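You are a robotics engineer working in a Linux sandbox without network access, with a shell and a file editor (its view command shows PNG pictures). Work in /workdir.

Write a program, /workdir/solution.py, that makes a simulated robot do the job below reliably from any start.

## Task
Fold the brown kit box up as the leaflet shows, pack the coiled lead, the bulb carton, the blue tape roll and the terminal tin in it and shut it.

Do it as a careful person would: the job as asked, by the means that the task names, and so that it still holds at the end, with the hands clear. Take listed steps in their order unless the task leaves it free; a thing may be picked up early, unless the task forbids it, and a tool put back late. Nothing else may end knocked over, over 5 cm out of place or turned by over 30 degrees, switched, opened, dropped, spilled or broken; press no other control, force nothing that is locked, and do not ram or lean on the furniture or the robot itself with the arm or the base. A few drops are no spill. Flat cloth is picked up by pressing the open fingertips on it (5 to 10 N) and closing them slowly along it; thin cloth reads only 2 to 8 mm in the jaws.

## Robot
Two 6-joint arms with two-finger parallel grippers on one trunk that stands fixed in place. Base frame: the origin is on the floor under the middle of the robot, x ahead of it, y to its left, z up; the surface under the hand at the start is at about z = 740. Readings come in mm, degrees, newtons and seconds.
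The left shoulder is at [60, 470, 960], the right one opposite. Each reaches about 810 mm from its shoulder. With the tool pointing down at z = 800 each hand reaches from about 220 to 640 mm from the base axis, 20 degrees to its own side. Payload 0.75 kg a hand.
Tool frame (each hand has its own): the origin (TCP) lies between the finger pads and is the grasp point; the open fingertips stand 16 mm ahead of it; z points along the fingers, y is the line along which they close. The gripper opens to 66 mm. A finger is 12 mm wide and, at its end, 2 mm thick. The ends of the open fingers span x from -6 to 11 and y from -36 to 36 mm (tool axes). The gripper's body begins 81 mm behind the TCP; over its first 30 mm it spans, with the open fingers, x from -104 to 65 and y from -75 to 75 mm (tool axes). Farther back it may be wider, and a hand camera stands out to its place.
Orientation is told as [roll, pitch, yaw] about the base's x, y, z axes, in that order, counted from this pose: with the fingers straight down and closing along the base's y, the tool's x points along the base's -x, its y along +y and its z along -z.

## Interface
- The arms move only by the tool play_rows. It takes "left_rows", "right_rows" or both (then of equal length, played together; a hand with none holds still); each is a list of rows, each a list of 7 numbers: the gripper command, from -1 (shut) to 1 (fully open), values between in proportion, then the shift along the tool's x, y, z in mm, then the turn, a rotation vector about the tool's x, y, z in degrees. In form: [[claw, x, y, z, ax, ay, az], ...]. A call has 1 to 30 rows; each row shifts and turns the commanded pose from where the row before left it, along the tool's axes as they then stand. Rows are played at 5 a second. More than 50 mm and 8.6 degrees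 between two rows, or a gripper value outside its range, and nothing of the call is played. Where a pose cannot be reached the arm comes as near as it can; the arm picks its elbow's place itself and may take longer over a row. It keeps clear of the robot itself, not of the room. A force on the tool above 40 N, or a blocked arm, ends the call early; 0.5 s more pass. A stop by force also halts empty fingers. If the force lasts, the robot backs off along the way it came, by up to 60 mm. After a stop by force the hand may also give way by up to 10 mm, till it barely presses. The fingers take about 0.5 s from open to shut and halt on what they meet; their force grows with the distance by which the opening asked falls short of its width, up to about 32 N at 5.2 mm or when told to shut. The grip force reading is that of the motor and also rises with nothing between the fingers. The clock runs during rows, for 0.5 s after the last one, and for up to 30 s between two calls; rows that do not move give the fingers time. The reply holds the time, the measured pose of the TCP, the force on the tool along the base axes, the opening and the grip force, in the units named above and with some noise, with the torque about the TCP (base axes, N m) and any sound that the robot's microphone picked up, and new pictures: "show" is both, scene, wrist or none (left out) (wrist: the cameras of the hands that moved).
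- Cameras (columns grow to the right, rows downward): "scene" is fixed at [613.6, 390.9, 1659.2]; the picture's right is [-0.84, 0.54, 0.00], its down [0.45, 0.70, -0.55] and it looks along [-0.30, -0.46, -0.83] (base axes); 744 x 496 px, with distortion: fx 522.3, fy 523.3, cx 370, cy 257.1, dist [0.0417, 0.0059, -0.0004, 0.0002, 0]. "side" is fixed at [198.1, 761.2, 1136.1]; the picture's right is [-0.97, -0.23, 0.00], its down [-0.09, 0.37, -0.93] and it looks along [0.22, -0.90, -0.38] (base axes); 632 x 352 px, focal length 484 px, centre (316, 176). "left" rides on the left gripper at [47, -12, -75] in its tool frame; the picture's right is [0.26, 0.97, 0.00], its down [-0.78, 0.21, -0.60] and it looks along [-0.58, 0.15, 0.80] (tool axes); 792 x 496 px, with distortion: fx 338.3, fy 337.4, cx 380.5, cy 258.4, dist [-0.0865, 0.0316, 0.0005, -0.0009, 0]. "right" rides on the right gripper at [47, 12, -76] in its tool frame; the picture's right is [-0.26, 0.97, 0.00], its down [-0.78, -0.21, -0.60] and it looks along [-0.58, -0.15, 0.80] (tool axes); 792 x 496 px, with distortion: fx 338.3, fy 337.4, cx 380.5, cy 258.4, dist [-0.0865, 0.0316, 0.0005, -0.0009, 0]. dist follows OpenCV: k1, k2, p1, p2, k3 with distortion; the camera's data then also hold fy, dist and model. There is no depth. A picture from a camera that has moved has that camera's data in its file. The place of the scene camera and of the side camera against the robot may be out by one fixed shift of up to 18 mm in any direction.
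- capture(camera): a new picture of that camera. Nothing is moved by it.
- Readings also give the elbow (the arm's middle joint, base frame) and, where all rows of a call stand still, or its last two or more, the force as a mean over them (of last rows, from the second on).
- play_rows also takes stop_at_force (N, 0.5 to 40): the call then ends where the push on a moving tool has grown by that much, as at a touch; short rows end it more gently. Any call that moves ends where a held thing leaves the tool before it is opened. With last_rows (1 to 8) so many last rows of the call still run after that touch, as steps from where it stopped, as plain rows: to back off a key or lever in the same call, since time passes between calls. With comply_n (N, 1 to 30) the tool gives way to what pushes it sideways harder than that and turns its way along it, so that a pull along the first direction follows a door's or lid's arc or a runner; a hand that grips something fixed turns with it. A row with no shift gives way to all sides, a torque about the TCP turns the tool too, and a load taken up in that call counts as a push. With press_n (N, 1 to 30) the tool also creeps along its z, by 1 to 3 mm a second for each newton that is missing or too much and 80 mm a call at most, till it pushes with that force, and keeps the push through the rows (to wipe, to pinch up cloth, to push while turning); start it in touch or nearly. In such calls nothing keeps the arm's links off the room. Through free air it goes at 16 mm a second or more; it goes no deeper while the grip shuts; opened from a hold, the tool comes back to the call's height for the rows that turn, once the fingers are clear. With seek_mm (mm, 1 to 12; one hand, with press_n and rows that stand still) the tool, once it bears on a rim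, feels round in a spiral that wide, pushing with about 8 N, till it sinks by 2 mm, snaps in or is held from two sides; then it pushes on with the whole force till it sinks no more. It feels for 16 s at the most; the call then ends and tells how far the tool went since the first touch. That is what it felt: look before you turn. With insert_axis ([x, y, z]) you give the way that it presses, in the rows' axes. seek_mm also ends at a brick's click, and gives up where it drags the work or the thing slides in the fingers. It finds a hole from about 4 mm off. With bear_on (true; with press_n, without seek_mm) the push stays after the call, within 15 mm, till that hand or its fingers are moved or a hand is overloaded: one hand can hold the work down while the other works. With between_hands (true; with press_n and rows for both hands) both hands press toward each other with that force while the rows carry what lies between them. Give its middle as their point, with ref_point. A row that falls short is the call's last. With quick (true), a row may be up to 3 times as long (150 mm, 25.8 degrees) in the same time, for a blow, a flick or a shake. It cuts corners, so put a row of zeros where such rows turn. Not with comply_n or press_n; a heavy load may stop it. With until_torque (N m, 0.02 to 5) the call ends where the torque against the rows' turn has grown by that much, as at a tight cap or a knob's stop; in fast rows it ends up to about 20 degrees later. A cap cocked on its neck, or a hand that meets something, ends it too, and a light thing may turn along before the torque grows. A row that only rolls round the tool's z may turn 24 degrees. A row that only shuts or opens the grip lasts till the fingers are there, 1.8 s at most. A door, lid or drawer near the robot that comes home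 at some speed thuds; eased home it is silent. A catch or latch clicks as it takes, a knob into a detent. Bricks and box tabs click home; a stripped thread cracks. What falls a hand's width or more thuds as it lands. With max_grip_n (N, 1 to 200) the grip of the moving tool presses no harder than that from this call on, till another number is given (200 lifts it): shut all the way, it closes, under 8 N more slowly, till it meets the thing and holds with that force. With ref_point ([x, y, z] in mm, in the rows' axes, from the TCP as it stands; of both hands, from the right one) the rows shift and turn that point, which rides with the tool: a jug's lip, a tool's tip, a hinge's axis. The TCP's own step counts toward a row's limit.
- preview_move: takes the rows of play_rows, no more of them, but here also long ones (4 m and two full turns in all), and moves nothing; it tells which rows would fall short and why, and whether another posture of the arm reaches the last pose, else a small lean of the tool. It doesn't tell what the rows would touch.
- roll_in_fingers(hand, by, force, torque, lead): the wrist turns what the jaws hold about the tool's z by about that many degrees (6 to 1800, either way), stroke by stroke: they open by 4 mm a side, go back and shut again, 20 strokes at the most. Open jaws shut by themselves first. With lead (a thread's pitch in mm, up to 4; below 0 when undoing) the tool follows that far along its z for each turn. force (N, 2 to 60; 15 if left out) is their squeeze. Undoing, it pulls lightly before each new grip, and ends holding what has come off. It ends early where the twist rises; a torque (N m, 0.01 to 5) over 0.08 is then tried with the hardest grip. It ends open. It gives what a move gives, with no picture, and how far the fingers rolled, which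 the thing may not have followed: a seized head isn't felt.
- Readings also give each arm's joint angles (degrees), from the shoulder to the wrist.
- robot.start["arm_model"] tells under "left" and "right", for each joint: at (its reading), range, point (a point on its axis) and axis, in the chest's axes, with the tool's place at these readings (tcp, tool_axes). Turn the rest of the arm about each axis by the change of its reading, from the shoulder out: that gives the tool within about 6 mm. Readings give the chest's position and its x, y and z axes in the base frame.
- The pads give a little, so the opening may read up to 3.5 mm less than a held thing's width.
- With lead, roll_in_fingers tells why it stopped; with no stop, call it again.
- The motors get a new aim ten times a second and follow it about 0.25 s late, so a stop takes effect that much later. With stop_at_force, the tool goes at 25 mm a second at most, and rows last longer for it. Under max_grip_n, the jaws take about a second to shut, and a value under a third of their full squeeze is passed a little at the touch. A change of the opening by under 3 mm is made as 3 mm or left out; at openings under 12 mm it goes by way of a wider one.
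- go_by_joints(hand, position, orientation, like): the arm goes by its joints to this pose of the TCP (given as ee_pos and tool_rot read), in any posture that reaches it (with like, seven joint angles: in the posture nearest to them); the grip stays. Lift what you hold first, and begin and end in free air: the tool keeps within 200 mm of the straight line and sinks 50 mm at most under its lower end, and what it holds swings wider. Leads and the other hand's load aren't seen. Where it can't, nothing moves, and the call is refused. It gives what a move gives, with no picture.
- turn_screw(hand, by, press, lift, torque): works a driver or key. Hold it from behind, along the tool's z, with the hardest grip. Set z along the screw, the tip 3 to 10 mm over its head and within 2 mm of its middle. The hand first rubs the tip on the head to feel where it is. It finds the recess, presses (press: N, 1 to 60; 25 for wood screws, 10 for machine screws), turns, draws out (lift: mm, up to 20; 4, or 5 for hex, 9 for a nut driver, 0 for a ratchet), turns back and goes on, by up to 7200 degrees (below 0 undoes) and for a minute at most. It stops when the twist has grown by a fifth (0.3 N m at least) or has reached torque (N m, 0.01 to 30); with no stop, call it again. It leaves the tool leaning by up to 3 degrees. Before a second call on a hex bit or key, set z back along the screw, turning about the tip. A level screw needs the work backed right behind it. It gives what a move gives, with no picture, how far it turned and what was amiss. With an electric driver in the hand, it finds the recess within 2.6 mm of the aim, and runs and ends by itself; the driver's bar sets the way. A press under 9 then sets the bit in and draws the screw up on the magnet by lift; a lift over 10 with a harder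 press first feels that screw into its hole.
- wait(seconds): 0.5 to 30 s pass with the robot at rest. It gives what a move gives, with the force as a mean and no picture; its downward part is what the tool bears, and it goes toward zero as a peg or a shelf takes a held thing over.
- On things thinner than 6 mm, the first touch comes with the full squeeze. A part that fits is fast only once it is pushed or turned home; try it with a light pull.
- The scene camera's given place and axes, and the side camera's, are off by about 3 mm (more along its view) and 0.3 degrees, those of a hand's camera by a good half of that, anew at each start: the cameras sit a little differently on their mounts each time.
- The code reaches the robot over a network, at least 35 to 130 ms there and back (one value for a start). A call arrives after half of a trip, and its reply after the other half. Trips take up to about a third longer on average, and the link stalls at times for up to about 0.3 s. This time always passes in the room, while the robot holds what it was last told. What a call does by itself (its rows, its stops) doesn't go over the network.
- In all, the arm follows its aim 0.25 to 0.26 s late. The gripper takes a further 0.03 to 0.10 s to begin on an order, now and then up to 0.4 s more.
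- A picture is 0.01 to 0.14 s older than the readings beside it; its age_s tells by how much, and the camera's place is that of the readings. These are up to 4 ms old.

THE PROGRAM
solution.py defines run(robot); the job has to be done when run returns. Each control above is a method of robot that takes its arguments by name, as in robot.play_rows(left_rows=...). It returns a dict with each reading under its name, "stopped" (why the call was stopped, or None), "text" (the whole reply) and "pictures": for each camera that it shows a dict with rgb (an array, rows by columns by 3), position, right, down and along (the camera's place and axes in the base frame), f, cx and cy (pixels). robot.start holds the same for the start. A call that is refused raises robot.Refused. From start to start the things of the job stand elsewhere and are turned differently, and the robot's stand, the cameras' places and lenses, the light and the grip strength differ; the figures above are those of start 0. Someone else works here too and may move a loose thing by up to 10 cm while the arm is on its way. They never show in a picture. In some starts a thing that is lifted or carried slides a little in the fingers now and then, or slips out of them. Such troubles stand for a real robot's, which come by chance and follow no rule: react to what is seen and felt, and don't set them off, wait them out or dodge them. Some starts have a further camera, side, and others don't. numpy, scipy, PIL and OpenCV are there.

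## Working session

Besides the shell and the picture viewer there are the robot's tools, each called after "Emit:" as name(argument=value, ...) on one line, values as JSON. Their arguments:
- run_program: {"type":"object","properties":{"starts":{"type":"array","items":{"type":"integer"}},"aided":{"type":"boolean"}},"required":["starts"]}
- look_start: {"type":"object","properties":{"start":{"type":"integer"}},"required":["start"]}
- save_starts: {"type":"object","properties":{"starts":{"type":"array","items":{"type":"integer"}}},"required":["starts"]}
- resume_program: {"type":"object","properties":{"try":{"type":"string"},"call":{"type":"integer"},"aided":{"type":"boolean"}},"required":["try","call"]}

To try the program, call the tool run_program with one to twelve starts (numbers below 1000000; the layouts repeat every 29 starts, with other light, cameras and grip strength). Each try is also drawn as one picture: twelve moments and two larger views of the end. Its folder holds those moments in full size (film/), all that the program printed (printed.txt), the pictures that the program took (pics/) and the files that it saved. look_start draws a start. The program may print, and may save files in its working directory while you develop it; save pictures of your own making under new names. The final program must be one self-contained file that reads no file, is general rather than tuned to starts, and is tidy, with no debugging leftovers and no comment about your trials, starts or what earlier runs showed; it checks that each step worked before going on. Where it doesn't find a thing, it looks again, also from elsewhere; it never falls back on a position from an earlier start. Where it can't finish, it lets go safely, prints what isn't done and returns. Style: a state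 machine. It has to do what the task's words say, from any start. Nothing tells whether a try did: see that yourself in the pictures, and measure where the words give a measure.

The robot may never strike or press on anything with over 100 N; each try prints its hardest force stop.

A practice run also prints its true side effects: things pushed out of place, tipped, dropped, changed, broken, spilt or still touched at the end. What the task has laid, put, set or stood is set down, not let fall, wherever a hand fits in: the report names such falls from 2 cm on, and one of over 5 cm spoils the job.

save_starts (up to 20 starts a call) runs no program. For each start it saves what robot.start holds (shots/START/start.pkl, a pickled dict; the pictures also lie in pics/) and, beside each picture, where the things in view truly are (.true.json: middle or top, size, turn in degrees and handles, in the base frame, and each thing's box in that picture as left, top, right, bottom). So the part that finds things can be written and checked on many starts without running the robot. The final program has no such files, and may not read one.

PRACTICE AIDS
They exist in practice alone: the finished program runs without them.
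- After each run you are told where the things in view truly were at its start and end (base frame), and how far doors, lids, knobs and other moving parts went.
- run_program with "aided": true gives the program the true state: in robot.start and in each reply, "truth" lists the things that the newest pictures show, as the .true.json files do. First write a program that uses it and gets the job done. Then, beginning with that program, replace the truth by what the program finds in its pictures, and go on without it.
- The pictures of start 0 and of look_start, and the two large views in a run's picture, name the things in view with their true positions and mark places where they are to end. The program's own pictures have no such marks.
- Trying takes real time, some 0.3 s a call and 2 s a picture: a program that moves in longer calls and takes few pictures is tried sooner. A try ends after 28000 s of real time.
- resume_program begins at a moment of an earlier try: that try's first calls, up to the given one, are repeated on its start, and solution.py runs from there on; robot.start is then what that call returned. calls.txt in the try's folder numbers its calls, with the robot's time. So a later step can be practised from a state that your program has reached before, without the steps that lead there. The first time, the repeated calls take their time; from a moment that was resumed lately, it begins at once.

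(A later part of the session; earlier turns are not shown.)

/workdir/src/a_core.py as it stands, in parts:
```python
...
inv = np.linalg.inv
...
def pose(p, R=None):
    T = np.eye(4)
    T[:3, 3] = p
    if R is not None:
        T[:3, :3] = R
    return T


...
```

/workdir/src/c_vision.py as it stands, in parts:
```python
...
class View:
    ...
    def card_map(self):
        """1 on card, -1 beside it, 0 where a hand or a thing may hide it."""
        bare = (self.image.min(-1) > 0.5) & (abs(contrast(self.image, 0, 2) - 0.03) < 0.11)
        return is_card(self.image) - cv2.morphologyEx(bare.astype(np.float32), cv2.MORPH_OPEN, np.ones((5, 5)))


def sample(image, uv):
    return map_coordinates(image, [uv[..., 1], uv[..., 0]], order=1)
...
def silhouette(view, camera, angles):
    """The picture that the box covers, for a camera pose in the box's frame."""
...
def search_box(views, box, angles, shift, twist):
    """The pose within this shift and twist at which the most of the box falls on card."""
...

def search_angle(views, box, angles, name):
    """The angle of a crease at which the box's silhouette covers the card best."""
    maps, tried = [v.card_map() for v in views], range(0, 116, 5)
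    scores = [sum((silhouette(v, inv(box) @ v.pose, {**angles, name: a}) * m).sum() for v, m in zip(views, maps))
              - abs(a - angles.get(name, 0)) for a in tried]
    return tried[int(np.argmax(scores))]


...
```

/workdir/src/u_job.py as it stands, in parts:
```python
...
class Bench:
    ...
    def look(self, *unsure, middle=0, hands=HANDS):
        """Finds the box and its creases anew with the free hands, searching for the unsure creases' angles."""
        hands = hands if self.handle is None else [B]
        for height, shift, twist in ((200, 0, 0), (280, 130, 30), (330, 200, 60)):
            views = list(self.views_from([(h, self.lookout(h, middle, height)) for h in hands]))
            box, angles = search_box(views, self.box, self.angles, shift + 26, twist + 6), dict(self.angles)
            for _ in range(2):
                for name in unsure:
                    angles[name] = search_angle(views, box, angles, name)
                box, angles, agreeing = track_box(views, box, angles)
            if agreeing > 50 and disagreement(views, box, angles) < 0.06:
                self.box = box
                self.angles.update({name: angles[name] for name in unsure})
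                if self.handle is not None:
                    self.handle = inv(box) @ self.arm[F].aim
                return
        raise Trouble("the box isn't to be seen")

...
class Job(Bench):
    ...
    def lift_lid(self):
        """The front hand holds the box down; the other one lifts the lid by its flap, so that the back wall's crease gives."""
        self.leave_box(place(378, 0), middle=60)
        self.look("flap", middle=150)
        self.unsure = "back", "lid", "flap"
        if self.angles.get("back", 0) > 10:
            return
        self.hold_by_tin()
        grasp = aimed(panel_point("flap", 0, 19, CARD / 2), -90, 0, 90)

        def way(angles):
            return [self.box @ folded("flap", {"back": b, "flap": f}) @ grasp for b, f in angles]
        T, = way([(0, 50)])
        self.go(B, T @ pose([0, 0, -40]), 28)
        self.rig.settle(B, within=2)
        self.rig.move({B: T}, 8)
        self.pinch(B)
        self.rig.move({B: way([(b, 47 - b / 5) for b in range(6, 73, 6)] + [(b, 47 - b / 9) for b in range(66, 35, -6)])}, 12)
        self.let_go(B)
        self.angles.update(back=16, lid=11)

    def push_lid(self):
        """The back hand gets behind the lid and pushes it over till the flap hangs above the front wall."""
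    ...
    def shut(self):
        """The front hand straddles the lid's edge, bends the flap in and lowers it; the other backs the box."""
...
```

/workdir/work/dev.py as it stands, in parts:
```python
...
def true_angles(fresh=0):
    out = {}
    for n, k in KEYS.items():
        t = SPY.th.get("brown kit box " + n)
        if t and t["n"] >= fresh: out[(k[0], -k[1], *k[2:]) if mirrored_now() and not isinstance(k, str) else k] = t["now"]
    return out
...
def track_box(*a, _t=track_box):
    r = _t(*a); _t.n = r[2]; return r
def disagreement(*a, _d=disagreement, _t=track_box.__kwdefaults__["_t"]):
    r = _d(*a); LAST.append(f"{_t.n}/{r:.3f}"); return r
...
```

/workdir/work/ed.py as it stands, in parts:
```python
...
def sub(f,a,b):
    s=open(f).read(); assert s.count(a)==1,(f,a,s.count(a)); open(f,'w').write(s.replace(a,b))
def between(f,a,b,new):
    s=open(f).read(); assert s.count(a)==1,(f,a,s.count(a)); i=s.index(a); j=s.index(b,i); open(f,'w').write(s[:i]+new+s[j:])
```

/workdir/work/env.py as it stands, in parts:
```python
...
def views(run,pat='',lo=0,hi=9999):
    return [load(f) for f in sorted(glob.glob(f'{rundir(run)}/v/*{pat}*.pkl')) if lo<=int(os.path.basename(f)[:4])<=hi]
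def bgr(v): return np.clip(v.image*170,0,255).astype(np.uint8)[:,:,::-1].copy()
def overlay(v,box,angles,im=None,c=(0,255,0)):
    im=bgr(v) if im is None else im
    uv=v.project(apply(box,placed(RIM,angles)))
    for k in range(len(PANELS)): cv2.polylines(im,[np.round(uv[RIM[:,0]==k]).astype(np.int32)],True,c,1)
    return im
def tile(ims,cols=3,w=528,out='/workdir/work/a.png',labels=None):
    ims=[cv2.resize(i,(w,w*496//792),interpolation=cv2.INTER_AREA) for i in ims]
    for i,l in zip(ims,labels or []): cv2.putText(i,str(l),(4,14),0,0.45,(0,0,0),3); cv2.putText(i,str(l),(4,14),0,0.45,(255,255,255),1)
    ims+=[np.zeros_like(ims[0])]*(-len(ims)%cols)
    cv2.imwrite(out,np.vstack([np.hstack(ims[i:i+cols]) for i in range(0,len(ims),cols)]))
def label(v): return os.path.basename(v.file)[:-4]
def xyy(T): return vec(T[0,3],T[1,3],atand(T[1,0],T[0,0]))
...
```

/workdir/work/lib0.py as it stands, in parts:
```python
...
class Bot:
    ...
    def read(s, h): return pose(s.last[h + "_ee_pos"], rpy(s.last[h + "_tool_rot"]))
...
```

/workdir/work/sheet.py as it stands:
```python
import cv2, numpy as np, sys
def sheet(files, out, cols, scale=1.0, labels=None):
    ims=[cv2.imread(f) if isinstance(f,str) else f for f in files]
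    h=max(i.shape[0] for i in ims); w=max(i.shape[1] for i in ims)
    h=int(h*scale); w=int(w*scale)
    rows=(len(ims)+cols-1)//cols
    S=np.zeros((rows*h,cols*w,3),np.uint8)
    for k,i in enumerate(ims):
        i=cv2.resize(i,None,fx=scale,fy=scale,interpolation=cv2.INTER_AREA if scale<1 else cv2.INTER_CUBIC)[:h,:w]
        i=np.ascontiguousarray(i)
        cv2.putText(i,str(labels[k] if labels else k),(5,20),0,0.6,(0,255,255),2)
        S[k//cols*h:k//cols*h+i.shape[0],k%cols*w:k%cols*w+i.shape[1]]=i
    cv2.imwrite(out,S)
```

```bash
cd /workdir; cat work/build.py; cat work/ed.py; cat work/sum.sh; cat work/env.py; ls work src; cat src/z_*.py 2>/dev/null | head -220
```

```text
"""build.py final | build.py 'PYTHON SETTINGS' [runs/NNN/ck_name.pkl]"""
import sys,glob,base64,pickle
src=''.join(open(f).read() for f in sorted(glob.glob('/workdir/src/[a-y]_*.py')))
if sys.argv[1]!='final':
    st='';call=0
    if len(sys.argv)>2:
        raw=open(sys.argv[2],'rb').read(); st=base64.b64encode(raw).decode(); d=pickle.loads(raw); call=d['call']
        print('resume',sys.argv[2].split('/')[-2],'call',call,d['state'])
    src+=f'\nSTATE={st!r}\nCALL0={call}\n'+open('/workdir/work/dev.py').read()+'\n'+sys.argv[1]+'\n'
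compile(src,'solution.py','exec')
open('/workdir/solution.py','w').write(src)
import os
os.chdir('/workdir')
A,Bx,C,D,U,DEV=('src/a_core.py','src/b_box.py','src/c_vision.py','src/d_hands.py','src/u_job.py','work/dev.py')
def sub(f,a,b):
    s=open(f).read(); assert s.count(a)==1,(f,a,s.count(a)); open(f,'w').write(s.replace(a,b))
def between(f,a,b,new):
    s=open(f).read(); assert s.count(a)==1,(f,a,s.count(a)); i=s.index(a); j=s.index(b,i); open(f,'w').write(s[:i]+new+s[j:])
#!/bin/bash
# sum.sh N : compact summary of the last N runs
for d in $(ls -d /workdir/runs/* | tail -${1:-1}); do echo "== $d"; python3 - $d/dev.txt <<'P'
import sys,re
step=''
for l in open(sys.argv[1]):
    l=l.rstrip()
    if l.startswith('['): step=l.split(']')[0]+']'; continue
    if l.startswith('   look'):
        m=re.search(r'moved \[(.*?)\]',l); e=re.search(r'err \[(.*?)\]',l); t=re.findall(r"'(\d+)/([\d.]+)'",l)
        mv=[abs(float(x)) for x in m.group(1).split()]; er=[abs(float(x)) for x in e.group(1).split()] if e else [0,0,0]
        if len(t)==1 and max(er[:2])<9 and er[2]<1.6 and (max(mv[:2])<14 or step[1:3]=='04') and int(t[0][0])>70 and float(t[0][1])<0.045: continue
    if l.startswith('   item'):
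        v=[[float(x) for x in g.split()] for g in re.findall(r'\[(.*?)\]',l)]
        if len(v)==4 and max(abs(a-b) for a,b in zip(v[0]+v[2],v[1]+v[3]))<10: continue
    if 'stops so far' in l: continue
    print(step,l.strip()[:210])
P
grep -v "^$" $d/printed.txt | tail -1 | cut -c1-150; done
import sys,pickle,glob,json,os
exec(''.join(open(f).read() for f in sorted(glob.glob('/workdir/src/[a-y]_*.py'))))
from sheet import sheet
np.set_printoptions(precision=1,suppress=True,linewidth=200)
def start(i): return pickle.load(open(f'/workdir/shots/{i}/start.pkl','rb'))
def truth0(i):
    th={}
    for f in glob.glob(f'/workdir/shots/{i}/pics/000_*.true.json'):
        for t in json.load(open(f))['things']: th[t['name']]=t
    return th
exec(open('/workdir/work/geom.py').read())

def load(f):
    v=View.__new__(View); v.__dict__.update(pickle.load(open(f[:-4]+'.pkl','rb'))); v.file=f
    v.image=cv2.imread(f[:-4]+'.jpg')[:,:,::-1].astype(np.float32)/160
    return v
def rundir(run): return sorted(glob.glob(f'/workdir/runs/{run}*'))[-1]
def views(run,pat='',lo=0,hi=9999):
    return [load(f) for f in sorted(glob.glob(f'{rundir(run)}/v/*{pat}*.pkl')) if lo<=int(os.path.basename(f)[:4])<=hi]
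def bgr(v): return np.clip(v.image*170,0,255).astype(np.uint8)[:,:,::-1].copy()
def overlay(v,box,angles,im=None,c=(0,255,0)):
    im=bgr(v) if im is None else im
    uv=v.project(apply(box,placed(RIM,angles)))
    for k in range(len(PANELS)): cv2.polylines(im,[np.round(uv[RIM[:,0]==k]).astype(np.int32)],True,c,1)
    return im
def tile(ims,cols=3,w=528,out='/workdir/work/a.png',labels=None):
    ims=[cv2.resize(i,(w,w*496//792),interpolation=cv2.INTER_AREA) for i in ims]
    for i,l in zip(ims,labels or []): cv2.putText(i,str(l),(4,14),0,0.45,(0,0,0),3); cv2.putText(i,str(l),(4,14),0,0.45,(255,255,255),1)
    ims+=[np.zeros_like(ims[0])]*(-len(ims)%cols)
    cv2.imwrite(out,np.vstack([np.hstack(ims[i:i+cols]) for i in range(0,len(ims),cols)]))
def label(v): return os.path.basename(v.file)[:-4]
def xyy(T): return vec(T[0,3],T[1,3],atand(T[1,0],T[0,0]))
def classes(v):
    im=(np.clip(v.image*110,0,255)).astype(np.uint8)[:,:,::-1].copy()
    for f,c in [(is_table,(200,200,200)),(is_card,(60,120,180))]+list(zip([k.shows for k in ITEMS.values()],[(90,0,90),(0,255,255),(255,0,0),(0,0,255)])): im[f(v.image)]=c
    return im
src:
a_core.py
b_box.py
c_vision.py
d_hands.py
u_job.py

work:
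a.png
build.py
cal.pkl
cal2.pkl
cal3.py
d.sh
dev.py
dry.py
e1.py
e10.py
e11.py
e12.py
e13.py
e14.py
e15.py
e16.py
e17.py
e18.py
e19.py
e2.py
e20.py
e21.py
e22.py
e3.py
e4.py
e5.py
e6.py
e7.py
e8.py
e9.py
ed.py
env.py
errm.py
flat.py
fr2.py
fric.py
geo.py
geom.py
hm.py
items.py
last.sh
lay.py
lib0.py
old
old_vision.py
ortho.py
plat.py
refine.py
s.png
sheet.py
snap.py
stiff.py
sum.sh
t.py
t0.py
t1.py
t2.py
t3.py
t4.py
t5.py
t6.py
template.png
tips.py
vs.py
```

View /workdir/runs/050_start8/film.png

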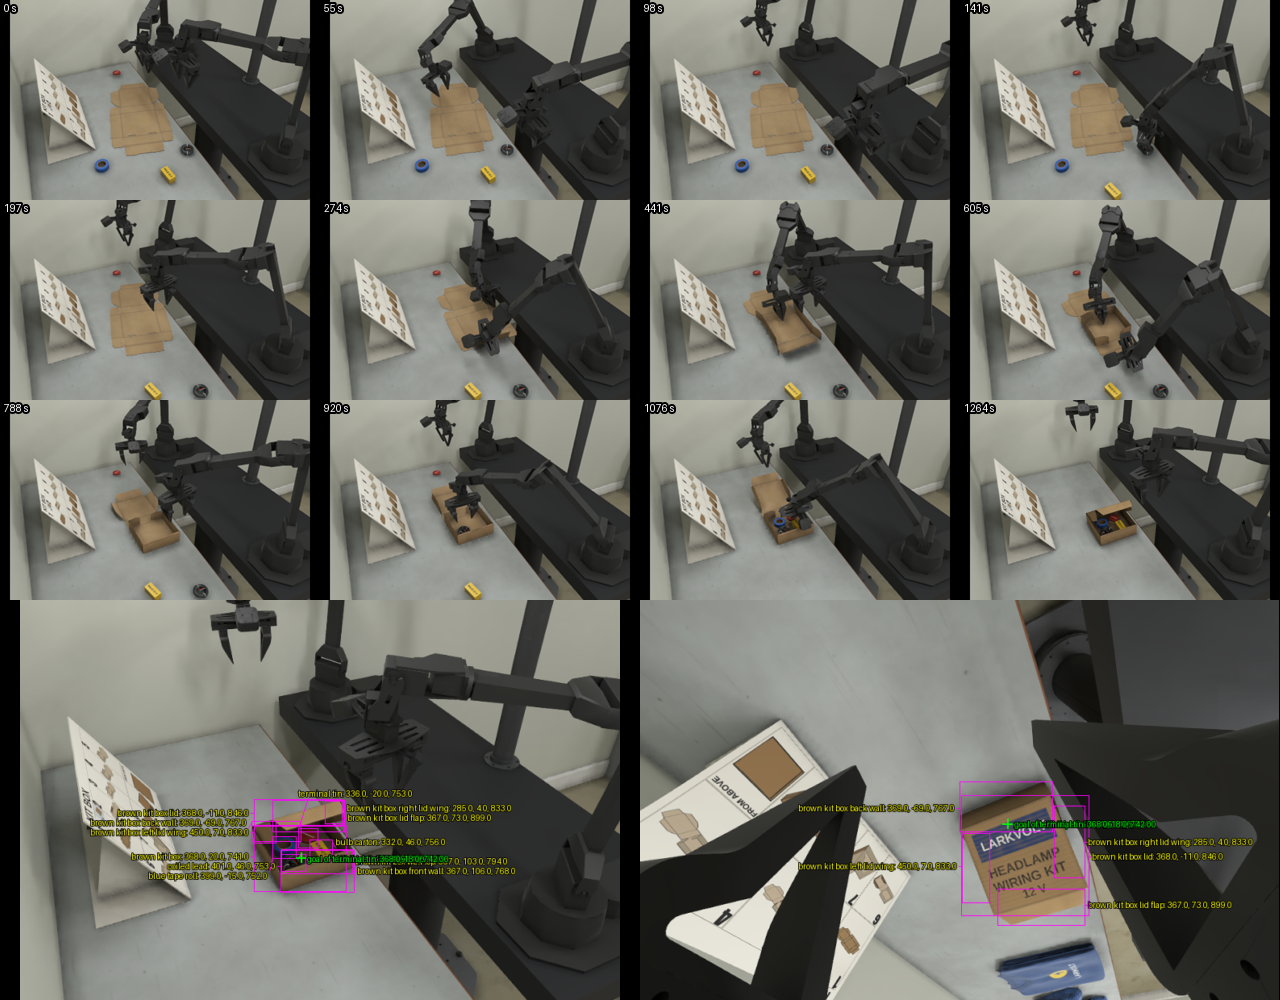

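```bash
cd /workdir; cat work/dev.py; cat work/dry.py | head -80; ls runs/050_start8/v | tail -12; ls runs/050_start0/v | tail -12; tail -30 runs/050_start8/dev.txt | cut -c1-260
```

```text
# ================================================================ DEV
import pickle, os, base64, time, sys, traceback
np.set_printoptions(precision=1, suppress=True, linewidth=200)
_LOG, _TRACE = open("dev.txt", "w"), open("trace.txt", "w")
def trace(*a): print(*a, file=_TRACE, flush=True)
def log(*a): print(*a, file=_LOG, flush=True); trace(*a)
KEYS = {"left side": ("side", -1), "right side": ("side", 1), "left front ear": ("ear", -1, -1), "right front ear": ("ear", 1, -1), "left back ear": ("ear", -1, 1), "right back ear": ("ear", 1, 1),
        "front wall": "front", "wall top": "top", "inner wall": "inner", "back wall": "back", "lid": "lid", "lid flap": "flap", "left lid wing": ("wing", -1), "right lid wing": ("wing", 1)}
def abbr(k): return k if isinstance(k, str) else k[0][0].upper() + "fn"[k[1] > 0] + ("" if len(k) < 3 else "FB"[k[2] > 0])
DRY, JOB, SPY, TAG, SNAP = False, None, None, "", set()
def mirrored_now(): return JOB is not None and isinstance(JOB.rig.robot, Mirror)
def callers(skip=("f", "send", "move", "<lambda>", "<genexpr>", "<listcomp>", "play_rows", "work", "run", "wrapped", "_picture", "capture", "callers", "_look")):
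    out, f = [], sys._getframe()
    while f and f.f_code.co_name != "work":
        if f.f_code.co_name not in skip: out.append(f.f_code.co_name)
        f = f.f_back
    return out[::-1]
class Spy:
    def __init__(s, robot):
        s.robot, s.start, s.n, s.th, s.t = robot, robot.start, CALL0, {}, 0
        s.Refused = robot.Refused
        s.see(robot.start)
    def see(s, r):
        s.t = r.get("time_s", s.t)
        for t in r.get("truth", []): s.th[t["name"]] = dict(t, n=s.n)
    def __getattr__(s, k):
        def f(**kw):
            r = getattr(s.robot, k)(**kw); s.n += 1; s.see(r)
            for line in r.get("text", "").split("\n"):
                if line and not line.startswith(("time_s", "left_", "right_", "chest", "capture", "picture", "truth", "stopped", "taken", "right joints", "left joints")): log("   TEXT", s.n, line[:150])
            if r.get("stopped"): log("   STOPPED", s.n, r["stopped"])
            return r
        return f
def true_pose(name):
    t = SPY.th.get(name)
    if t is None: return None
    m = mirrored_now()
    return pose([t["centre"][0], t["centre"][1] * (-1 if m else 1), TABLE_Z], rz(180 - t["yaw"] if m else t["yaw"]))
def true_angles(fresh=0):
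    out = {}
    for n, k in KEYS.items():
        t = SPY.th.get("brown kit box " + n)
        if t and t["n"] >= fresh: out[(k[0], -k[1], *k[2:]) if mirrored_now() and not isinstance(k, str) else k] = t["now"]
    return out
def xyy(T): return vec(T[0, 3], T[1, 3], yaw_of(T))
def say_angles(fresh):
    new = true_angles(fresh)
    return " ".join(f"{abbr(k)}={a:.0f}" + "?" * (k not in new) for k, a in true_angles().items() if abs(a) > 2.5)
def _picture(rig, c, _p=Rig.picture):
    v = _p(rig, c); os.makedirs("v", exist_ok=True)
    f = f"v/{SPY.n:04d}_{'-'.join(callers()[:2])}_{c}".replace(" ", "_")
    if not DRY:
        cv2.imwrite(f + ".jpg", (np.clip(v.image * 160, 0, 255)).astype(np.uint8)[:, :, ::-1], [1, 97, cv2.IMWRITE_JPEG_SAMPLING_FACTOR, cv2.IMWRITE_JPEG_SAMPLING_FACTOR_444])
        pickle.dump(dict({k: x for k, x in v.__dict__.items() if k != "image"}, box=JOB.box, angles=dict(JOB.angles), true_box=true_pose("brown kit box"), true_angles=true_angles(),
                         items={n: true_pose(n) for n in ITEMS}), open(f + ".pkl", "wb"))
    return v
Rig.picture = _picture
def _send(rig, rows, _s=Rig.send, **o):
    try: _s(rig, rows, **o)
    finally:
        Bx = inv(JOB.box) if JOB.box is not None else np.eye(4); c = callers()
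        trace(f"  {SPY.n} {'.'.join(c)}", *[f"| {'FB'[h == B]} {(Bx @ rig.arm[h].at)[:3, 3]} m{Bx[:3, :3] @ rig.arm[h].miss} w{rig.arm[h].width:.1f}" for h in rows])
    if SNAP & set(c) and "settle" not in c and "look" not in c and not DRY:
        os.makedirs("v", exist_ok=True); n = SPY.n
        for h in [h for h in rows if h in SNAP] or rows:
            cv2.imwrite(f"v/{n:04d}_snap-{c[-2]}_{h}.jpg", rig.robot.capture(camera=h)["pictures"][h]["rgb"][:, :, ::-1])
        T = true_pose("brown kit box"); trace("      true", xyy(inv(JOB.box) @ T) if T is not None else "", "tilt", SPY.th.get("brown kit box", {}).get("tilt"), say_angles(n + 1))
Rig.send = _send
def _look(self, *unsure, _l=Bench.look, **kw):
    n = SPY.n
    if DRY:
        list(self.views_from([(h, self.lookout(h, kw.get("middle", 0))) for h in ((B,) if self.handle is not None else kw.get("hands", HANDS))])); return
    before = self.box
    try: _l(self, *unsure, **kw)
    finally:
        T = true_pose("brown kit box")
        log(f"   look {SPY.n}: moved {xyy(inv(before) @ self.box)}", f"err {xyy(inv(T) @ self.box)}" if T is not None else "", *[f"{abbr(k)}~{self.angles.get(k, 0):.0f}" for k in unsure], LAST, "|", say_angles(n + 1))
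        LAST.clear()
Bench.look = _look
LAST = []
def track_box(*a, _t=track_box):
    r = _t(*a); _t.n = r[2]; return r
def disagreement(*a, _d=disagreement, _t=track_box.__kwdefaults__["_t"]):
    r = _d(*a); LAST.append(f"{_t.n}/{r:.3f}"); return r
def calibrate(*a, _c=calibrate):
    r = _c(*a); T = true_pose("brown kit box"); log("   cal", r[2], xyy(inv(T) @ r[1]) if T is not None else "", *[r[0][h][1] for h in HANDS]); return r
def _carry(self, name, *a, _c=Bench.carry_item):
    before = xyy(self.items[name]); T = true_pose(name)
    _c(self, name, *a); T2 = true_pose(name)
    log("   item", name, before[:2], "true", xyy(T)[:2] if T is not None else "", "->", xyy(self.items[name])[:2], "true", xyy(T2)[:2] if T2 is not None else "")
Bench.carry_item = _carry
def wrap_step(state, step):
    def wrapped(job):
        if state == STOP: raise SystemExit
        name = f"{list(STEPS).index(state):02d}" + (f"_{job.attempt}" if job.attempt else "")
        pickle.dump(dict(call=SPY.n, state=state, mirror=mirrored_now(), clicks=job.rig.clicks, truth=SPY.th, arms={h: dict(a.__dict__) for h, a in job.arm.items()},
                         data={k: v for k, v in job.__dict__.items() if k not in ("rig", "arm", "views", "faults")}), open(f"ck_{name}.pkl", "wb"))
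        log(f"[{name} @{SPY.n} {SPY.t:.0f}s] {state}")
        try: return step(job)
        except Trouble as e:
            log("   TROUBLE", SPY.n, e, [f.name for f in traceback.extract_tb(e.__traceback__)][1:-1])
            if HALT or DRY: raise SystemExit
            raise
    return wrapped
STOP, HALT = None, False
def _rec(self, _r=Bench.recover):
    try: _r(self)
    except Trouble as e: log("   TROUBLE in recover", SPY.n, e); raise
Bench.recover = _rec
def _survey(self, _s=Job.survey_table):
    _s(self); log("   edge", xyy(self.edge), *[f"{n.split()[-1]} {(xyy(T) - xyy(true_pose(n)))[:2]}" for n, T in self.items.items() if true_pose(n) is not None], len(self.spots))
STEPS["survey the table"] = _survey
def begin(robot):
    global JOB, SPY
    SPY = Spy(robot); JOB = job = Job(SPY)
    if not STATE: return job, list(STEPS)[0]
    st = pickle.loads(base64.b64decode(STATE))
    if st["mirror"]: job.rig.mirror()
    for h, a in job.arm.items(): a.__dict__.update(st["arms"][h])
    job.__dict__.update(st["data"]); job.rig.clicks = st["clicks"]; SPY.th = {**st["truth"], **SPY.th}
    return job, st["state"]
def run(robot):
    job, state = begin(robot)
    for k in STEPS: STEPS[k] = wrap_step(k, STEPS[k])
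    try: work(job, state); log("END", SPY.n, f"{SPY.t:.0f}s", say_angles(SPY.n - 3), *[f"{n.split()[-1]} {xyy(inv(true_pose('brown kit box')) @ true_pose(n))[:2]}" for n in ITEMS if true_pose(n) is not None])
    except SystemExit: pass
"""dry.py STARTS...: runs the job's plan against an ideal robot with true positions; reports reach failures and clearances"""
import sys,os,pickle,glob,json
os.makedirs('/tmp/dry',exist_ok=True); os.chdir('/tmp/dry')
src=''.join(open(f).read() for f in sorted(glob.glob('/workdir/src/[a-y]_*.py')))+'\nSTATE=""\nCALL0=0\n'+open('/workdir/work/dev.py').read()+open('/workdir/work/geom.py').read()
src+='''
DRY=True
class Fake:
    class Refused(Exception): pass
    def __init__(s,start): s.start=start; s.r=dict(start,text="heard: click"); s.r.pop("truth"); s.T={h:read_pose(start,h)@inv(TIP) for h in HANDS}; s.gap={h:66 for h in HANDS}; s.t=0
    def reply(s):
        for h in HANDS:
            s.r[h+'_ee_pos']=s.T[h][:3,3].tolist(); s.r[h+'_tool_rot']=Rotation.from_matrix(s.T[h][:3,:3]@np.diag([-1.,1,-1])).as_euler('xyz',degrees=True).tolist(); s.r[h+'_gripper_width']=s.gap[h]
        s.r['stopped']=None; s.r["time_s"]=s.t; s.r["text"]="heard: click" if "latch" in callers() else ""; return dict(s.r)
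    def play_rows(s,**kw):
        n=max(len(kw.get(h+'_rows',[])) for h in HANDS); s.t+=0.2*n+0.7; worst={}
        for i in range(n):
            for h in HANDS:
                if h+'_rows' in kw:
                    r=kw[h+'_rows'][i]; assert norm(r[1:4])<50 and norm(r[4:])<8.6,r
                    s.T[h]=s.T[h]@pose(r[1:4],turn(r[4:])); s.gap[h]=(r[0]+1)*33
            for h in HANDS:
                if h+'_rows' in kw and FOOT is not None and JOB.edge is not None and not {"carry_item"}&set(callers()):
                    P=apply(s.T[h]@TIP,np.vstack([p for p,_ in hand_model(h,s.gap[h]).values()])); P=P[P[:,2]<TABLE_Z+36]
                    FOOT.append((callers()[0],P[::5]))
            for h,o in (HANDS,HANDS[::-1]):
                if h+'_rows' in kw and (i%3==1 or i==n-1) and CLEAR:
                    near=norm((s.T[h]-s.T[o])[:3,3])<330
                    for w,k,d in clear(h,s.T[h]@TIP,s.gap[h],other=(o,s.T[o]@TIP,s.gap[o]) if near else None,edge=EDGE,limit=4):
                        if not (w=='table' and k[0]=='f'): worst[h[0]+'.'+k+'~'+w]=min(d,worst.get(h[0]+'.'+k+'~'+w,99))
        if worst: log('   DRY','.'.join(callers()),{k:float(v) for k,v in worst.items()})
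        return s.reply()
    def wait(s,seconds): s.t+=seconds; return s.reply()
Rig.picture=lambda rig,h: None
Arm.friction_and_sag=lambda s,q:(np.full(6,1e-3),np.zeros(6))
Arm.STIFFNESS=np.full(6,1e3)
def check(c,complaint):
    if not c and "reached" in complaint: raise Trouble(complaint)
def find_blank(job):
    job.box=true_pose("brown kit box")
    list(job.views_from([(h, aimed([380, -290 * SIGN[h], TABLE_Z + 350], 80 * SIGN[h], 90)) for h in HANDS])); job.views=[]
    if job.box[0,0]>0: job.rig.mirror(); return "find the flat box"
def calibrate_arms(job):
    for hand in HANDS:
        job.park(OTHER[hand]); list(job.views_from((hand, T) for T in survey_poses(hand, apply(job.box, [0, 40, 0]))))
find_table_edge=lambda v: pose([EDGE,0,740])
def best_sighting(views,kind,near=None):
    return near if near is not None else true_pose([n for n in ITEMS if ITEMS[n] is kind][0])
def bare_spots(v):
    P=grid(np.arange(200,700,10),np.arange(-560,521,10),740).reshape(-1,3)*[1,-1 if mirrored_now() else 1,1]
    return P[distance_to(P,np.array([true_pose(n)[:3,3] for n in ITEMS]))>85]
STEPS["find the flat box"],STEPS["calibrate the arms"]=find_blank,calibrate_arms
'''
for i in sys.argv[1:]:
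    G=dict(FOOT=[] if os.environ.get('FOOT') else None,EDGE=float(os.environ.get('EDGE',245)),CLEAR=int(os.environ.get('CLEAR',1))); exec(compile(src,'solution.py','exec'),G)
    G['STOP']=os.environ.get('STOP')
    st=pickle.load(open(f'/workdir/shots/{i}/start.pkl','rb')); st['truth']=[t for f in glob.glob(f'/workdir/shots/{i}/pics/*.true.json') for t in json.load(open(f))['things']]
    G['run'](G['Fake'](st)); print('start',i)
    for l in open('dev.txt'):
        if 'DRY' in l or 'TROUBLE' in l or 'END' in l or 'item' in l and os.environ.get('ITEM'): print(l.rstrip()[:200])
    if G['FOOT']: pickle.dump(G['FOOT'],open('/tmp/dry/foot.pkl','wb'))
0628__rec-recover_left.jpg
0628__rec-recover_left.pkl
0630__rec-recover_right.jpg
0630__rec-recover_right.pkl
0632__rec-recover_left.jpg
0632__rec-recover_left.pkl
0634__rec-recover_right.jpg
0634__rec-recover_right.pkl
0636__rec-recover_left.jpg
0636__rec-recover_left.pkl
0638__rec-recover_right.jpg
0638__rec-recover_right.pkl
0610__rec-recover_left.jpg
0610__rec-recover_left.pkl
0612__rec-recover_right.jpg
0612__rec-recover_right.pkl
0614__rec-recover_left.jpg
0614__rec-recover_left.pkl
0616__rec-recover_right.jpg
0616__rec-recover_right.pkl
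0618__rec-recover_left.jpg
0618__rec-recover_left.pkl
0620__rec-recover_right.jpg
0620__rec-recover_right.pkl
   look 366: moved [-3.6 -1.1  0.7] err [-4.8  6.  -0.6] ['204/0.009'] | Sf=90 Sn=90 EfF=90 EnF=90 EfB=81 EnB=80 front=90 top=85 inner=96 Wf=48? Wn=47?
[15 @366 747s] raise the flap
   look 369: moved [0.2 0.  0.5] err [-3.7  6.1 -0.5] ['208/0.009'] | Sf=90 Sn=90 EfF=90 EnF=90 EfB=81 EnB=80 front=90 top=85 inner=96 Wf=48? Wn=47?
   look 380: moved [-0.3 -1.1 -0.2] err [-4.   5.  -0.7] ['215/0.009'] | Sf=90 Sn=90 EfF=90 EnF=90 EfB=80 EnB=80 front=90 top=85 inner=96 flap=47? Wf=47? Wn=47?
[16 @380 780s] stand the wings up
   look 386: moved [ 0.   0.5 -0.1] err [-4.   5.5 -0.8] Wf~47 Wn~48 ['442/0.013'] | Sf=90? Sn=90 EfF=90 EnF=90 EfB=80? EnB=80? front=90 top=84 inner=95 flap=47 Wf=47 Wn=47
   look 413: moved [-3.9  4.4 -1.1] err [-4.   5.8 -0.8] Wf~94 Wn~89 ['454/0.015'] | Sf=90? Sn=90 EfF=90 EnF=90 EfB=80? EnB=80 front=90 top=84 inner=95 flap=47 Wf=93 Wn=89
[17 @413 860s] pack the coiled lead
   look 426: moved [-2.8 -4.6  0.7] err [-3.7  4.5 -0.3] ['185/0.011'] | Sf=90 Sn=90 EfF=90 EnF=90 EfB=80 EnB=80 front=90 top=85 inner=96 flap=47? Wf=93? Wn=89?
   look 432: moved [-0.3  0.6 -0. ] err [-3.9  5.1 -0.3] ['389/0.014'] | Sf=90? Sn=90? EfF=90 EnF=90 EfB=80? EnB=80 front=90 top=85 inner=94 flap=47 Wf=93 Wn=89
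   item coiled lead [350.3 408.4] true [343. 414.] -> [414.1  29.5] true [409.  35.]
[18 @451 920s] pack the bulb carton
   item bulb carton [510.6 340.6] true [503. 347.] -> [345.9  28.6] true [341.  35.]
[19 @473 953s] pack the blue tape roll
   item blue tape roll [599.  368.9] true [593. 376.] -> [411.4 -29.9] true [408. -25.]
[20 @493 986s] pack the terminal tin
   item terminal tin [ 365.7 -505.9] true [ 367. -503.] -> [348.7 -33.9] true [344. -28.]
[21 @515 1023s] shut the box
   look 520: moved [-0.1  0.1 -0.1] err [-4.   5.2 -0.4] flap~47 ['360/0.025'] | Sf=90 Sn=90 EfF=90 EnF=90 EfB=80 EnB=80 front=90 top=85 inner=94 flap=47 Wf=93 Wn=89
   look 582: moved [ 0. -0.  0.] err [-12.8  16.3  -0.4] lid~92 ['219/0.072', '428/0.090', '489/0.109'] | Sf=89 Sn=89 EfF=90 EnF=90 EfB=89 EnB=89 front=90 top=84 inner=95 back=82 lid=57 flap=40 Wf=92 Wn=89
   TROUBLE 582 the box isn't to be seen ['shut', '_look']
   look 596: moved [ 0. -0.  0.] err [-12.8  16.3  -0.4] back~88 lid~92 flap~88 ['361/0.074', '357/0.120', '417/0.132'] | Sf=89? Sn=89 EfF=90 EnF=90 EfB=89 EnB=89 front=90 top=84 inner=95 back=82 lid=57 flap=40 Wf=92 Wn=89
   TROUBLE in recover 596 the box isn't to be seen
   look 610: moved [ 0. -0.  0.] err [-12.8  16.3  -0.4] back~88 lid~92 flap~88 ['363/0.076', '332/0.120', '424/0.132'] | Sf=89? Sn=89 EfF=90 EnF=90 EfB=89 EnB=89 front=90 top=84 inner=95 back=82 lid=57 flap=40 Wf=92 Wn=89
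   TROUBLE in recover 610 the box isn't to be seen
   look 624: moved [ 0. -0.  0.] err [-12.8  16.3  -0.4] back~88 lid~92 flap~88 ['342/0.076', '334/0.119', '439/0.133'] | Sf=89? Sn=89 EfF=90 EnF=90 EfB=89 EnB=89 front=90 top=84 inner=95 back=82 lid=57 flap=40 Wf=92 Wn=89
   TROUBLE in recover 624 the box isn't to be seen
   look 638: moved [ 0. -0.  0.] err [-12.8  16.3  -0.4] back~88 lid~92 flap~88 ['368/0.075', '318/0.120', '427/0.129'] | Sf=89? Sn=89 EfF=90 EnF=90 EfB=89 EnB=89 front=90 top=84 inner=95 back=82 lid=57 flap=40 Wf=92 Wn=89
   TROUBLE in recover 638 the box isn't to be seen
END 640 1264s Sf=89? Sn=89? EfF=90 EnF=90 EfB=89? EnB=89? front=90 top=84 inner=95 back=82 lid=57 flap=40 Wf=92 Wn=89 lead [-33.4 -25.4] carton [ 35.5 -26.6] roll [-30.4  35.5] tin [32.7 39.4]
```

```bash
cd /workdir/work; cat > t.py <<'E'
exec(open('env.py').read())
import time
LID=[dict(back=b,lid=l,flap=45) for b in range(0,89,8) for l in range(0,b+1,8) if l>=b*0.5-8]+[dict(back=88,lid=l,flap=95) for l in (72,80,86,92)]
print(len(LID))
def search_angles(views, box, angles, options):
    maps=[v.card_map() for v in views]
    return max(({**angles,**o} for o in options), key=lambda A: sum((silhouette(v, inv(box) @ v.pose, A) * m).sum() for v, m in zip(views, maps)))
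ims=[]
for run,lo,hi in (('050_start8',568,575),('050_start8',583,590),('050_start8',591,594),('050_start0',540,558)):
    V=views(run,'',lo,hi)[:2]
    if not V: continue
    print([label(v) for v in V], V[0].true_angles)
    t=time.time()
    box,angles=search_box(V,V[0].box,V[0].angles,26,6),dict(V[0].angles)
    for _ in range(2):
        angles=search_angles(V,box,angles,LID); print('  s',[angles[k] for k in ('back','lid','flap')])
        box,angles,n=track_box(V,box,angles)
        print('  t',[round(angles[k]) for k in ('back','lid','flap')],n,xyy(inv(V[0].true_box)@box),round(disagreement(V,box,angles),3))
    print(time.time()-t, 'true-angles disagreement', disagreement(V,box,{**angles,**V[0].true_angles}))
    ims+=[overlay(v,box,angles) for v in V]
tile(ims,cols=2,w=660)
E
python3 t.py; ls ../runs/050_start8/v | grep -n "05[6-9]" | grep jpg
```

```text
57
['0572_shut-look_left', '0574_shut-look_right'] {('side', -1): 89.1, ('side', 1): 89.1, ('ear', -1, -1): 89.6, ('ear', 1, -1): 89.6, ('ear', -1, 1): 89.1, ('ear', 1, 1): 89.1, 'front': 89.5, 'top': 83.9, 'inner': 95.2, 'back': 82.3, 'lid': 57.4, 'flap': 39.8, ('wing', -1): 92.5, ('wing', 1): 88.7}
  s [88, 56, 45]
  t [85, 54, 44] 377 [-3.6  5.4 -0.5] 0.042
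  s [88, 56, 45]
  t [85, 54, 44] 365 [-3.6  5.4 -0.6] 0.043
2.332699775695801 true-angles disagreement 0.0447180904386464
['0586__rec-recover_left', '0588__rec-recover_right'] {('side', -1): 89.1, ('side', 1): 89.1, ('ear', -1, -1): 89.6, ('ear', 1, -1): 89.6, ('ear', -1, 1): 89.1, ('ear', 1, 1): 89.1, 'front': 89.5, 'top': 83.9, 'inner': 95.2, 'back': 82.3, 'lid': 57.4, 'flap': 39.8, ('wing', -1): 92.5, ('wing', 1): 88.7}
  s [80, 64, 45]
  t [83, 56, 42] 392 [-3.8  5.2 -0.5] 0.039
  s [88, 56, 45]
  t [84, 56, 43] 408 [-3.8  5.4 -0.5] 0.039
2.202268362045288 true-angles disagreement 0.04037537870390896
['0592__rec-recover_right', '0594__rec-recover_left'] {('side', -1): 89.1, ('side', 1): 89.1, ('ear', -1, -1): 89.6, ('ear', 1, -1): 89.6, ('ear', -1, 1): 89.1, ('ear', 1, 1): 89.1, 'front': 89.5, 'top': 83.9, 'inner': 95.2, 'back': 82.3, 'lid': 57.4, 'flap': 39.8, ('wing', -1): 92.5, ('wing', 1): 88.7}
  s [88, 56, 45]
  t [86, 53, 45] 501 [-3.5  5.8 -0.7] 0.057
  s [88, 56, 45]
  t [86, 53, 45] 497 [-3.5  5.8 -0.7] 0.057
2.1638741493225098 true-angles disagreement 0.05891132839867191
['0554_shut-look_left', '0556_shut-look_right'] {('side', -1): 89.2, ('side', 1): 89.2, ('ear', -1, -1): 89.6, ('ear', 1, -1): 89.6, ('ear', -1, 1): 89.5, ('ear', 1, 1): 89.5, 'front': 89.5, 'top': 80.4, 'inner': 98.8, 'back': 87.6, 'lid': 91.3, 'flap': 88.4, ('wing', -1): 91.0, ('wing', 1): 89.9}
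  s [88, 92, 95]
  t [88, 92, 95] 282 [-2.2  2.2 -0.6] 0.041
  s [88, 92, 95]
  t [88, 92, 95] 277 [-2.3  2.2 -0.6] 0.042
2.086690664291382 true-angles disagreement 0.045395441333945234
35:0058_make_room-set_aside_left.jpg
135:0572_shut-look_left.jpg
137:0574_shut-look_right.jpg
139:0576_shut-look_left.jpg
141:0578_shut-look_right.jpg
143:0580_shut-look_left.jpg
145:0582_shut-look_right.jpg
147:0586__rec-recover_left.jpg
149:0588__rec-recover_right.jpg
151:0590__rec-recover_left.jpg
153:0592__rec-recover_right.jpg
155:0594__rec-recover_left.jpg
157:0596__rec-recover_right.jpg
```

```bash
cd /workdir/work; cat > t.py <<'E'
exec(open('env.py').read())
ims=[]
for run,lo,hi in (('050_start8',591,594),('050_start0',540,558)):
    V=views(run,'',lo,hi)[:2]
    for v in V:
        box=v.true_box@pose([-3.5,5.5 if '8' in run else 2.2,0]); A={**v.angles,**v.true_angles}
        im=bgr(v); m=v.card_map(); s=silhouette(v,inv(box)@v.pose,A)>0
        im[(m<0)&s]=(0,0,255); ims.append(overlay(v,box,A,im))
tile(ims,cols=2,w=700)
E
python3 t.py
```

```text
(no output)
```

View /workdir/work/a.png

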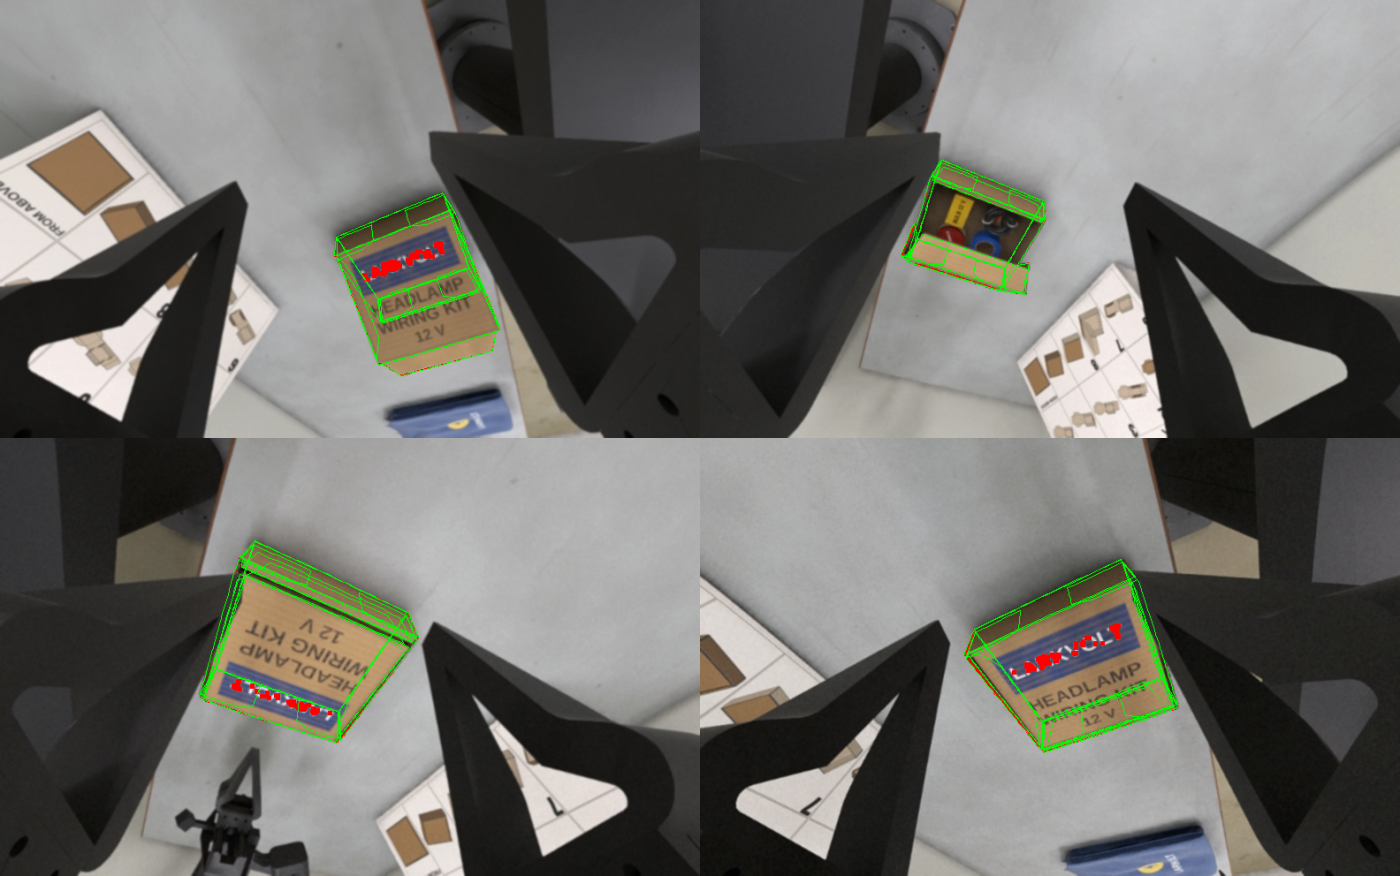

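```bash
cd /workdir; cat > work/e23.py <<'E'
exec(open('/workdir/work/ed.py').read())
sub(C,"cv2.MORPH_OPEN, np.ones((5, 5)))\n\n\ndef sample","cv2.MORPH_OPEN, np.ones((13, 13)))\n\n\ndef sample")
between(C,"def search_angle(","def track_box",'''# How the back wall, the lid and its flap may stand on the way from open to shut.
LID_STATES = ([{"back": back, "lid": lid, "flap": 45} for back in range(0, 89, 8) for lid in range(0, back + 1, 8) if 2 * lid >= back - 16]
              + [{"back": 88, "lid": lid, "flap": 90} for lid in (72, 80, 86, 92)])


def search_angles(views, box, angles, name):
    """The crease angles at which the box's silhouette covers the card best, trying all that this panel may have."""
    maps = [v.card_map() for v in views]

    def score(option):
        covered = sum((silhouette(v, inv(box) @ v.pose, {**angles, **option}) * m).sum() for v, m in zip(views, maps))
        return covered - abs(option[name] - angles.get(name, 0))
    return {**angles, **max(LID_STATES if name == "lid" else [{name: a} for a in range(0, 116, 5)], key=score)}


''')
sub(U,"""                    angles[name] = search_angle(views, box, angles, name)
""","""                    angles = search_angles(views, box, angles, name)
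""")
sub(U,"""                self.angles.update({name: angles[name] for name in unsure})
""","""                self.angles.update({name: angles[name] for name in (*unsure, *LID_STATES[0] * ("lid" in unsure))})
""".replace('*LID_STATES[0] * ("lid" in unsure)','*(LID_STATES[0] if "lid" in unsure else ())'))
sub(U,"""        self.unsure = "back", "lid", "flap"
        if self.angles""","""        self.unsure = ["lid"]
        if self.angles""")
sub(U,"""        self.unsure = "back", "lid", "flap"
        self.push_lid()""","""        self.unsure = ["lid"]
        self.push_lid()""")
E
python3 work/e23.py; cd work; cat > t.py <<'E'
exec(open('env.py').read())
for run,lo,hi in (('050_start8',568,575),('050_start8',583,590),('050_start8',591,594),('050_start0',540,558),('050_start0',559,563)):
    V=views(run,'',lo,hi)[:2]
    box,angles=search_box(V,V[0].box,V[0].angles,26,6),dict(V[0].angles)
    for _ in range(2):
        angles=search_angles(V,box,angles,'lid')
        box,angles,n=track_box(V,box,angles)
    print('  t',[round(angles[k]) for k in ('back','lid','flap')],[V[0].true_angles[k] for k in ('back','lid','flap')],n,xyy(inv(V[0].true_box)@box),round(disagreement(V,box,angles),3))
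E
python3 t.py; cat ../runs/050_start3/dev.txt | tail -40 | cut -c1-220
```

```text
  t [85, 54, 44] [82.3, 57.4, 39.8] 365 [-3.6  5.4 -0.6] 0.017
  t [84, 56, 43] [82.3, 57.4, 39.8] 408 [-3.8  5.4 -0.5] 0.016
  t [86, 53, 45] [82.3, 57.4, 39.8] 496 [-3.5  5.8 -0.7] 0.026
  t [88, 92, 90] [87.6, 91.3, 88.4] 277 [-2.3  2.2 -0.6] 0.011
  t [88, 89, 90] [87.6, 91.3, 88.4] 502 [-2.2  1.5 -0.8] 0.015
   TEXT 489 stops so far: 1, the hardest at 40 N
   TEXT 490 stops so far: 1, the hardest at 40 N
   TEXT 491 stops so far: 2, the hardest at 40 N
   STOPPED 491 stopped in row 6 (right hand): the force on the tool passed its limit at 40 N (the readings are from after the stop); the commanded pose is now the measured one
   TROUBLE 491 stopped in row 6 (right hand): the force on the tool passed its limit at 40 N (the readings are from after the stop); the commanded pose is now the measured one ['<lambda>', 'stand_up', 'overfold', 'move',
   TEXT 492 stops so far: 2, the hardest at 40 N
   TEXT 493 stops so far: 2, the hardest at 40 N
   TEXT 494 stops so far: 2, the hardest at 40 N
   TEXT 495 stops so far: 2, the hardest at 40 N
   TEXT 496 stops so far: 2, the hardest at 40 N
   TEXT 497 stops so far: 2, the hardest at 40 N
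   TEXT 499 stops so far: 2, the hardest at 40 N
   look 500: moved [ 0.8 -1.4  1.5] err [-1.6  1.  -0.5] Wf~22 Wn~111 ['446/0.012'] | Sf=90? Sn=90? EfF=90 EnF=90 EfB=78 EnB=82 front=90 top=84 inner=95 flap=47 Wf=33 Wn=93
[16_3 @500 978s] stand the wings up
   TEXT 501 stops so far: 3, the hardest at 40 N
   STOPPED 501 stopped in row 20 (left hand): the force on the tool passed its limit at 40 N (the readings are from after the stop) (hand on the other arm); the commanded pose is now the measured one
   TROUBLE 501 stopped in row 20 (left hand): the force on the tool passed its limit at 40 N (the readings are from after the stop) (hand on the other arm); the commanded pose is now the measured one ['<lambda>', 'stand_
   TEXT 502 stops so far: 3, the hardest at 40 N
   TEXT 503 stops so far: 3, the hardest at 40 N
   TEXT 504 stops so far: 3, the hardest at 40 N
   TEXT 505 stops so far: 3, the hardest at 40 N
   TEXT 507 stops so far: 3, the hardest at 40 N
   look 508: moved [-0.2 -0.1  0.1] err [-1.9  1.  -0.4] Wf~20 Wn~94 ['351/0.011'] | Sf=90? Sn=90? EfF=90 EnF=90 EfB=78? EnB=82 front=90 top=84 inner=95 flap=47 Wf=33 Wn=93
[16_4 @508 993s] stand the wings up
   TEXT 509 stops so far: 3, the hardest at 40 N
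   TEXT 510 stops so far: 3, the hardest at 40 N
   TEXT 511 stops so far: 3, the hardest at 40 N
   TEXT 512 stops so far: 3, the hardest at 40 N
   TEXT 513 stops so far: 3, the hardest at 40 N
   TEXT 514 stops so far: 3, the hardest at 40 N
   TEXT 515 stops so far: 3, the hardest at 40 N
   TEXT 516 stops so far: 4, the hardest at 40 N
   STOPPED 516 stopped in row 4 (right hand): the force on the tool passed its limit at 40 N (the readings are from after the stop); the commanded pose is now the measured one
   TROUBLE 516 stopped in row 4 (right hand): the force on the tool passed its limit at 40 N (the readings are from after the stop); the commanded pose is now the measured one ['<lambda>', 'stand_up', 'overfold', 'move',
   TEXT 517 stops so far: 4, the hardest at 40 N
   TEXT 518 stops so far: 4, the hardest at 40 N
   TEXT 519 stops so far: 4, the hardest at 40 N
   TEXT 520 stops so far: 4, the hardest at 40 N
   TEXT 521 stops so far: 4, the hardest at 40 N
END 521 1017s Sf=90 Sn=90 EfF=90? EnF=90? EfB=78 EnB=82 front=90? top=84 inner=95 flap=16 Wf=33 Wn=93 lead [ -89.6 -276.7] carton [-132.7 -354.5] roll [-188.  -282.5] tin [  4.4 637.6]
```

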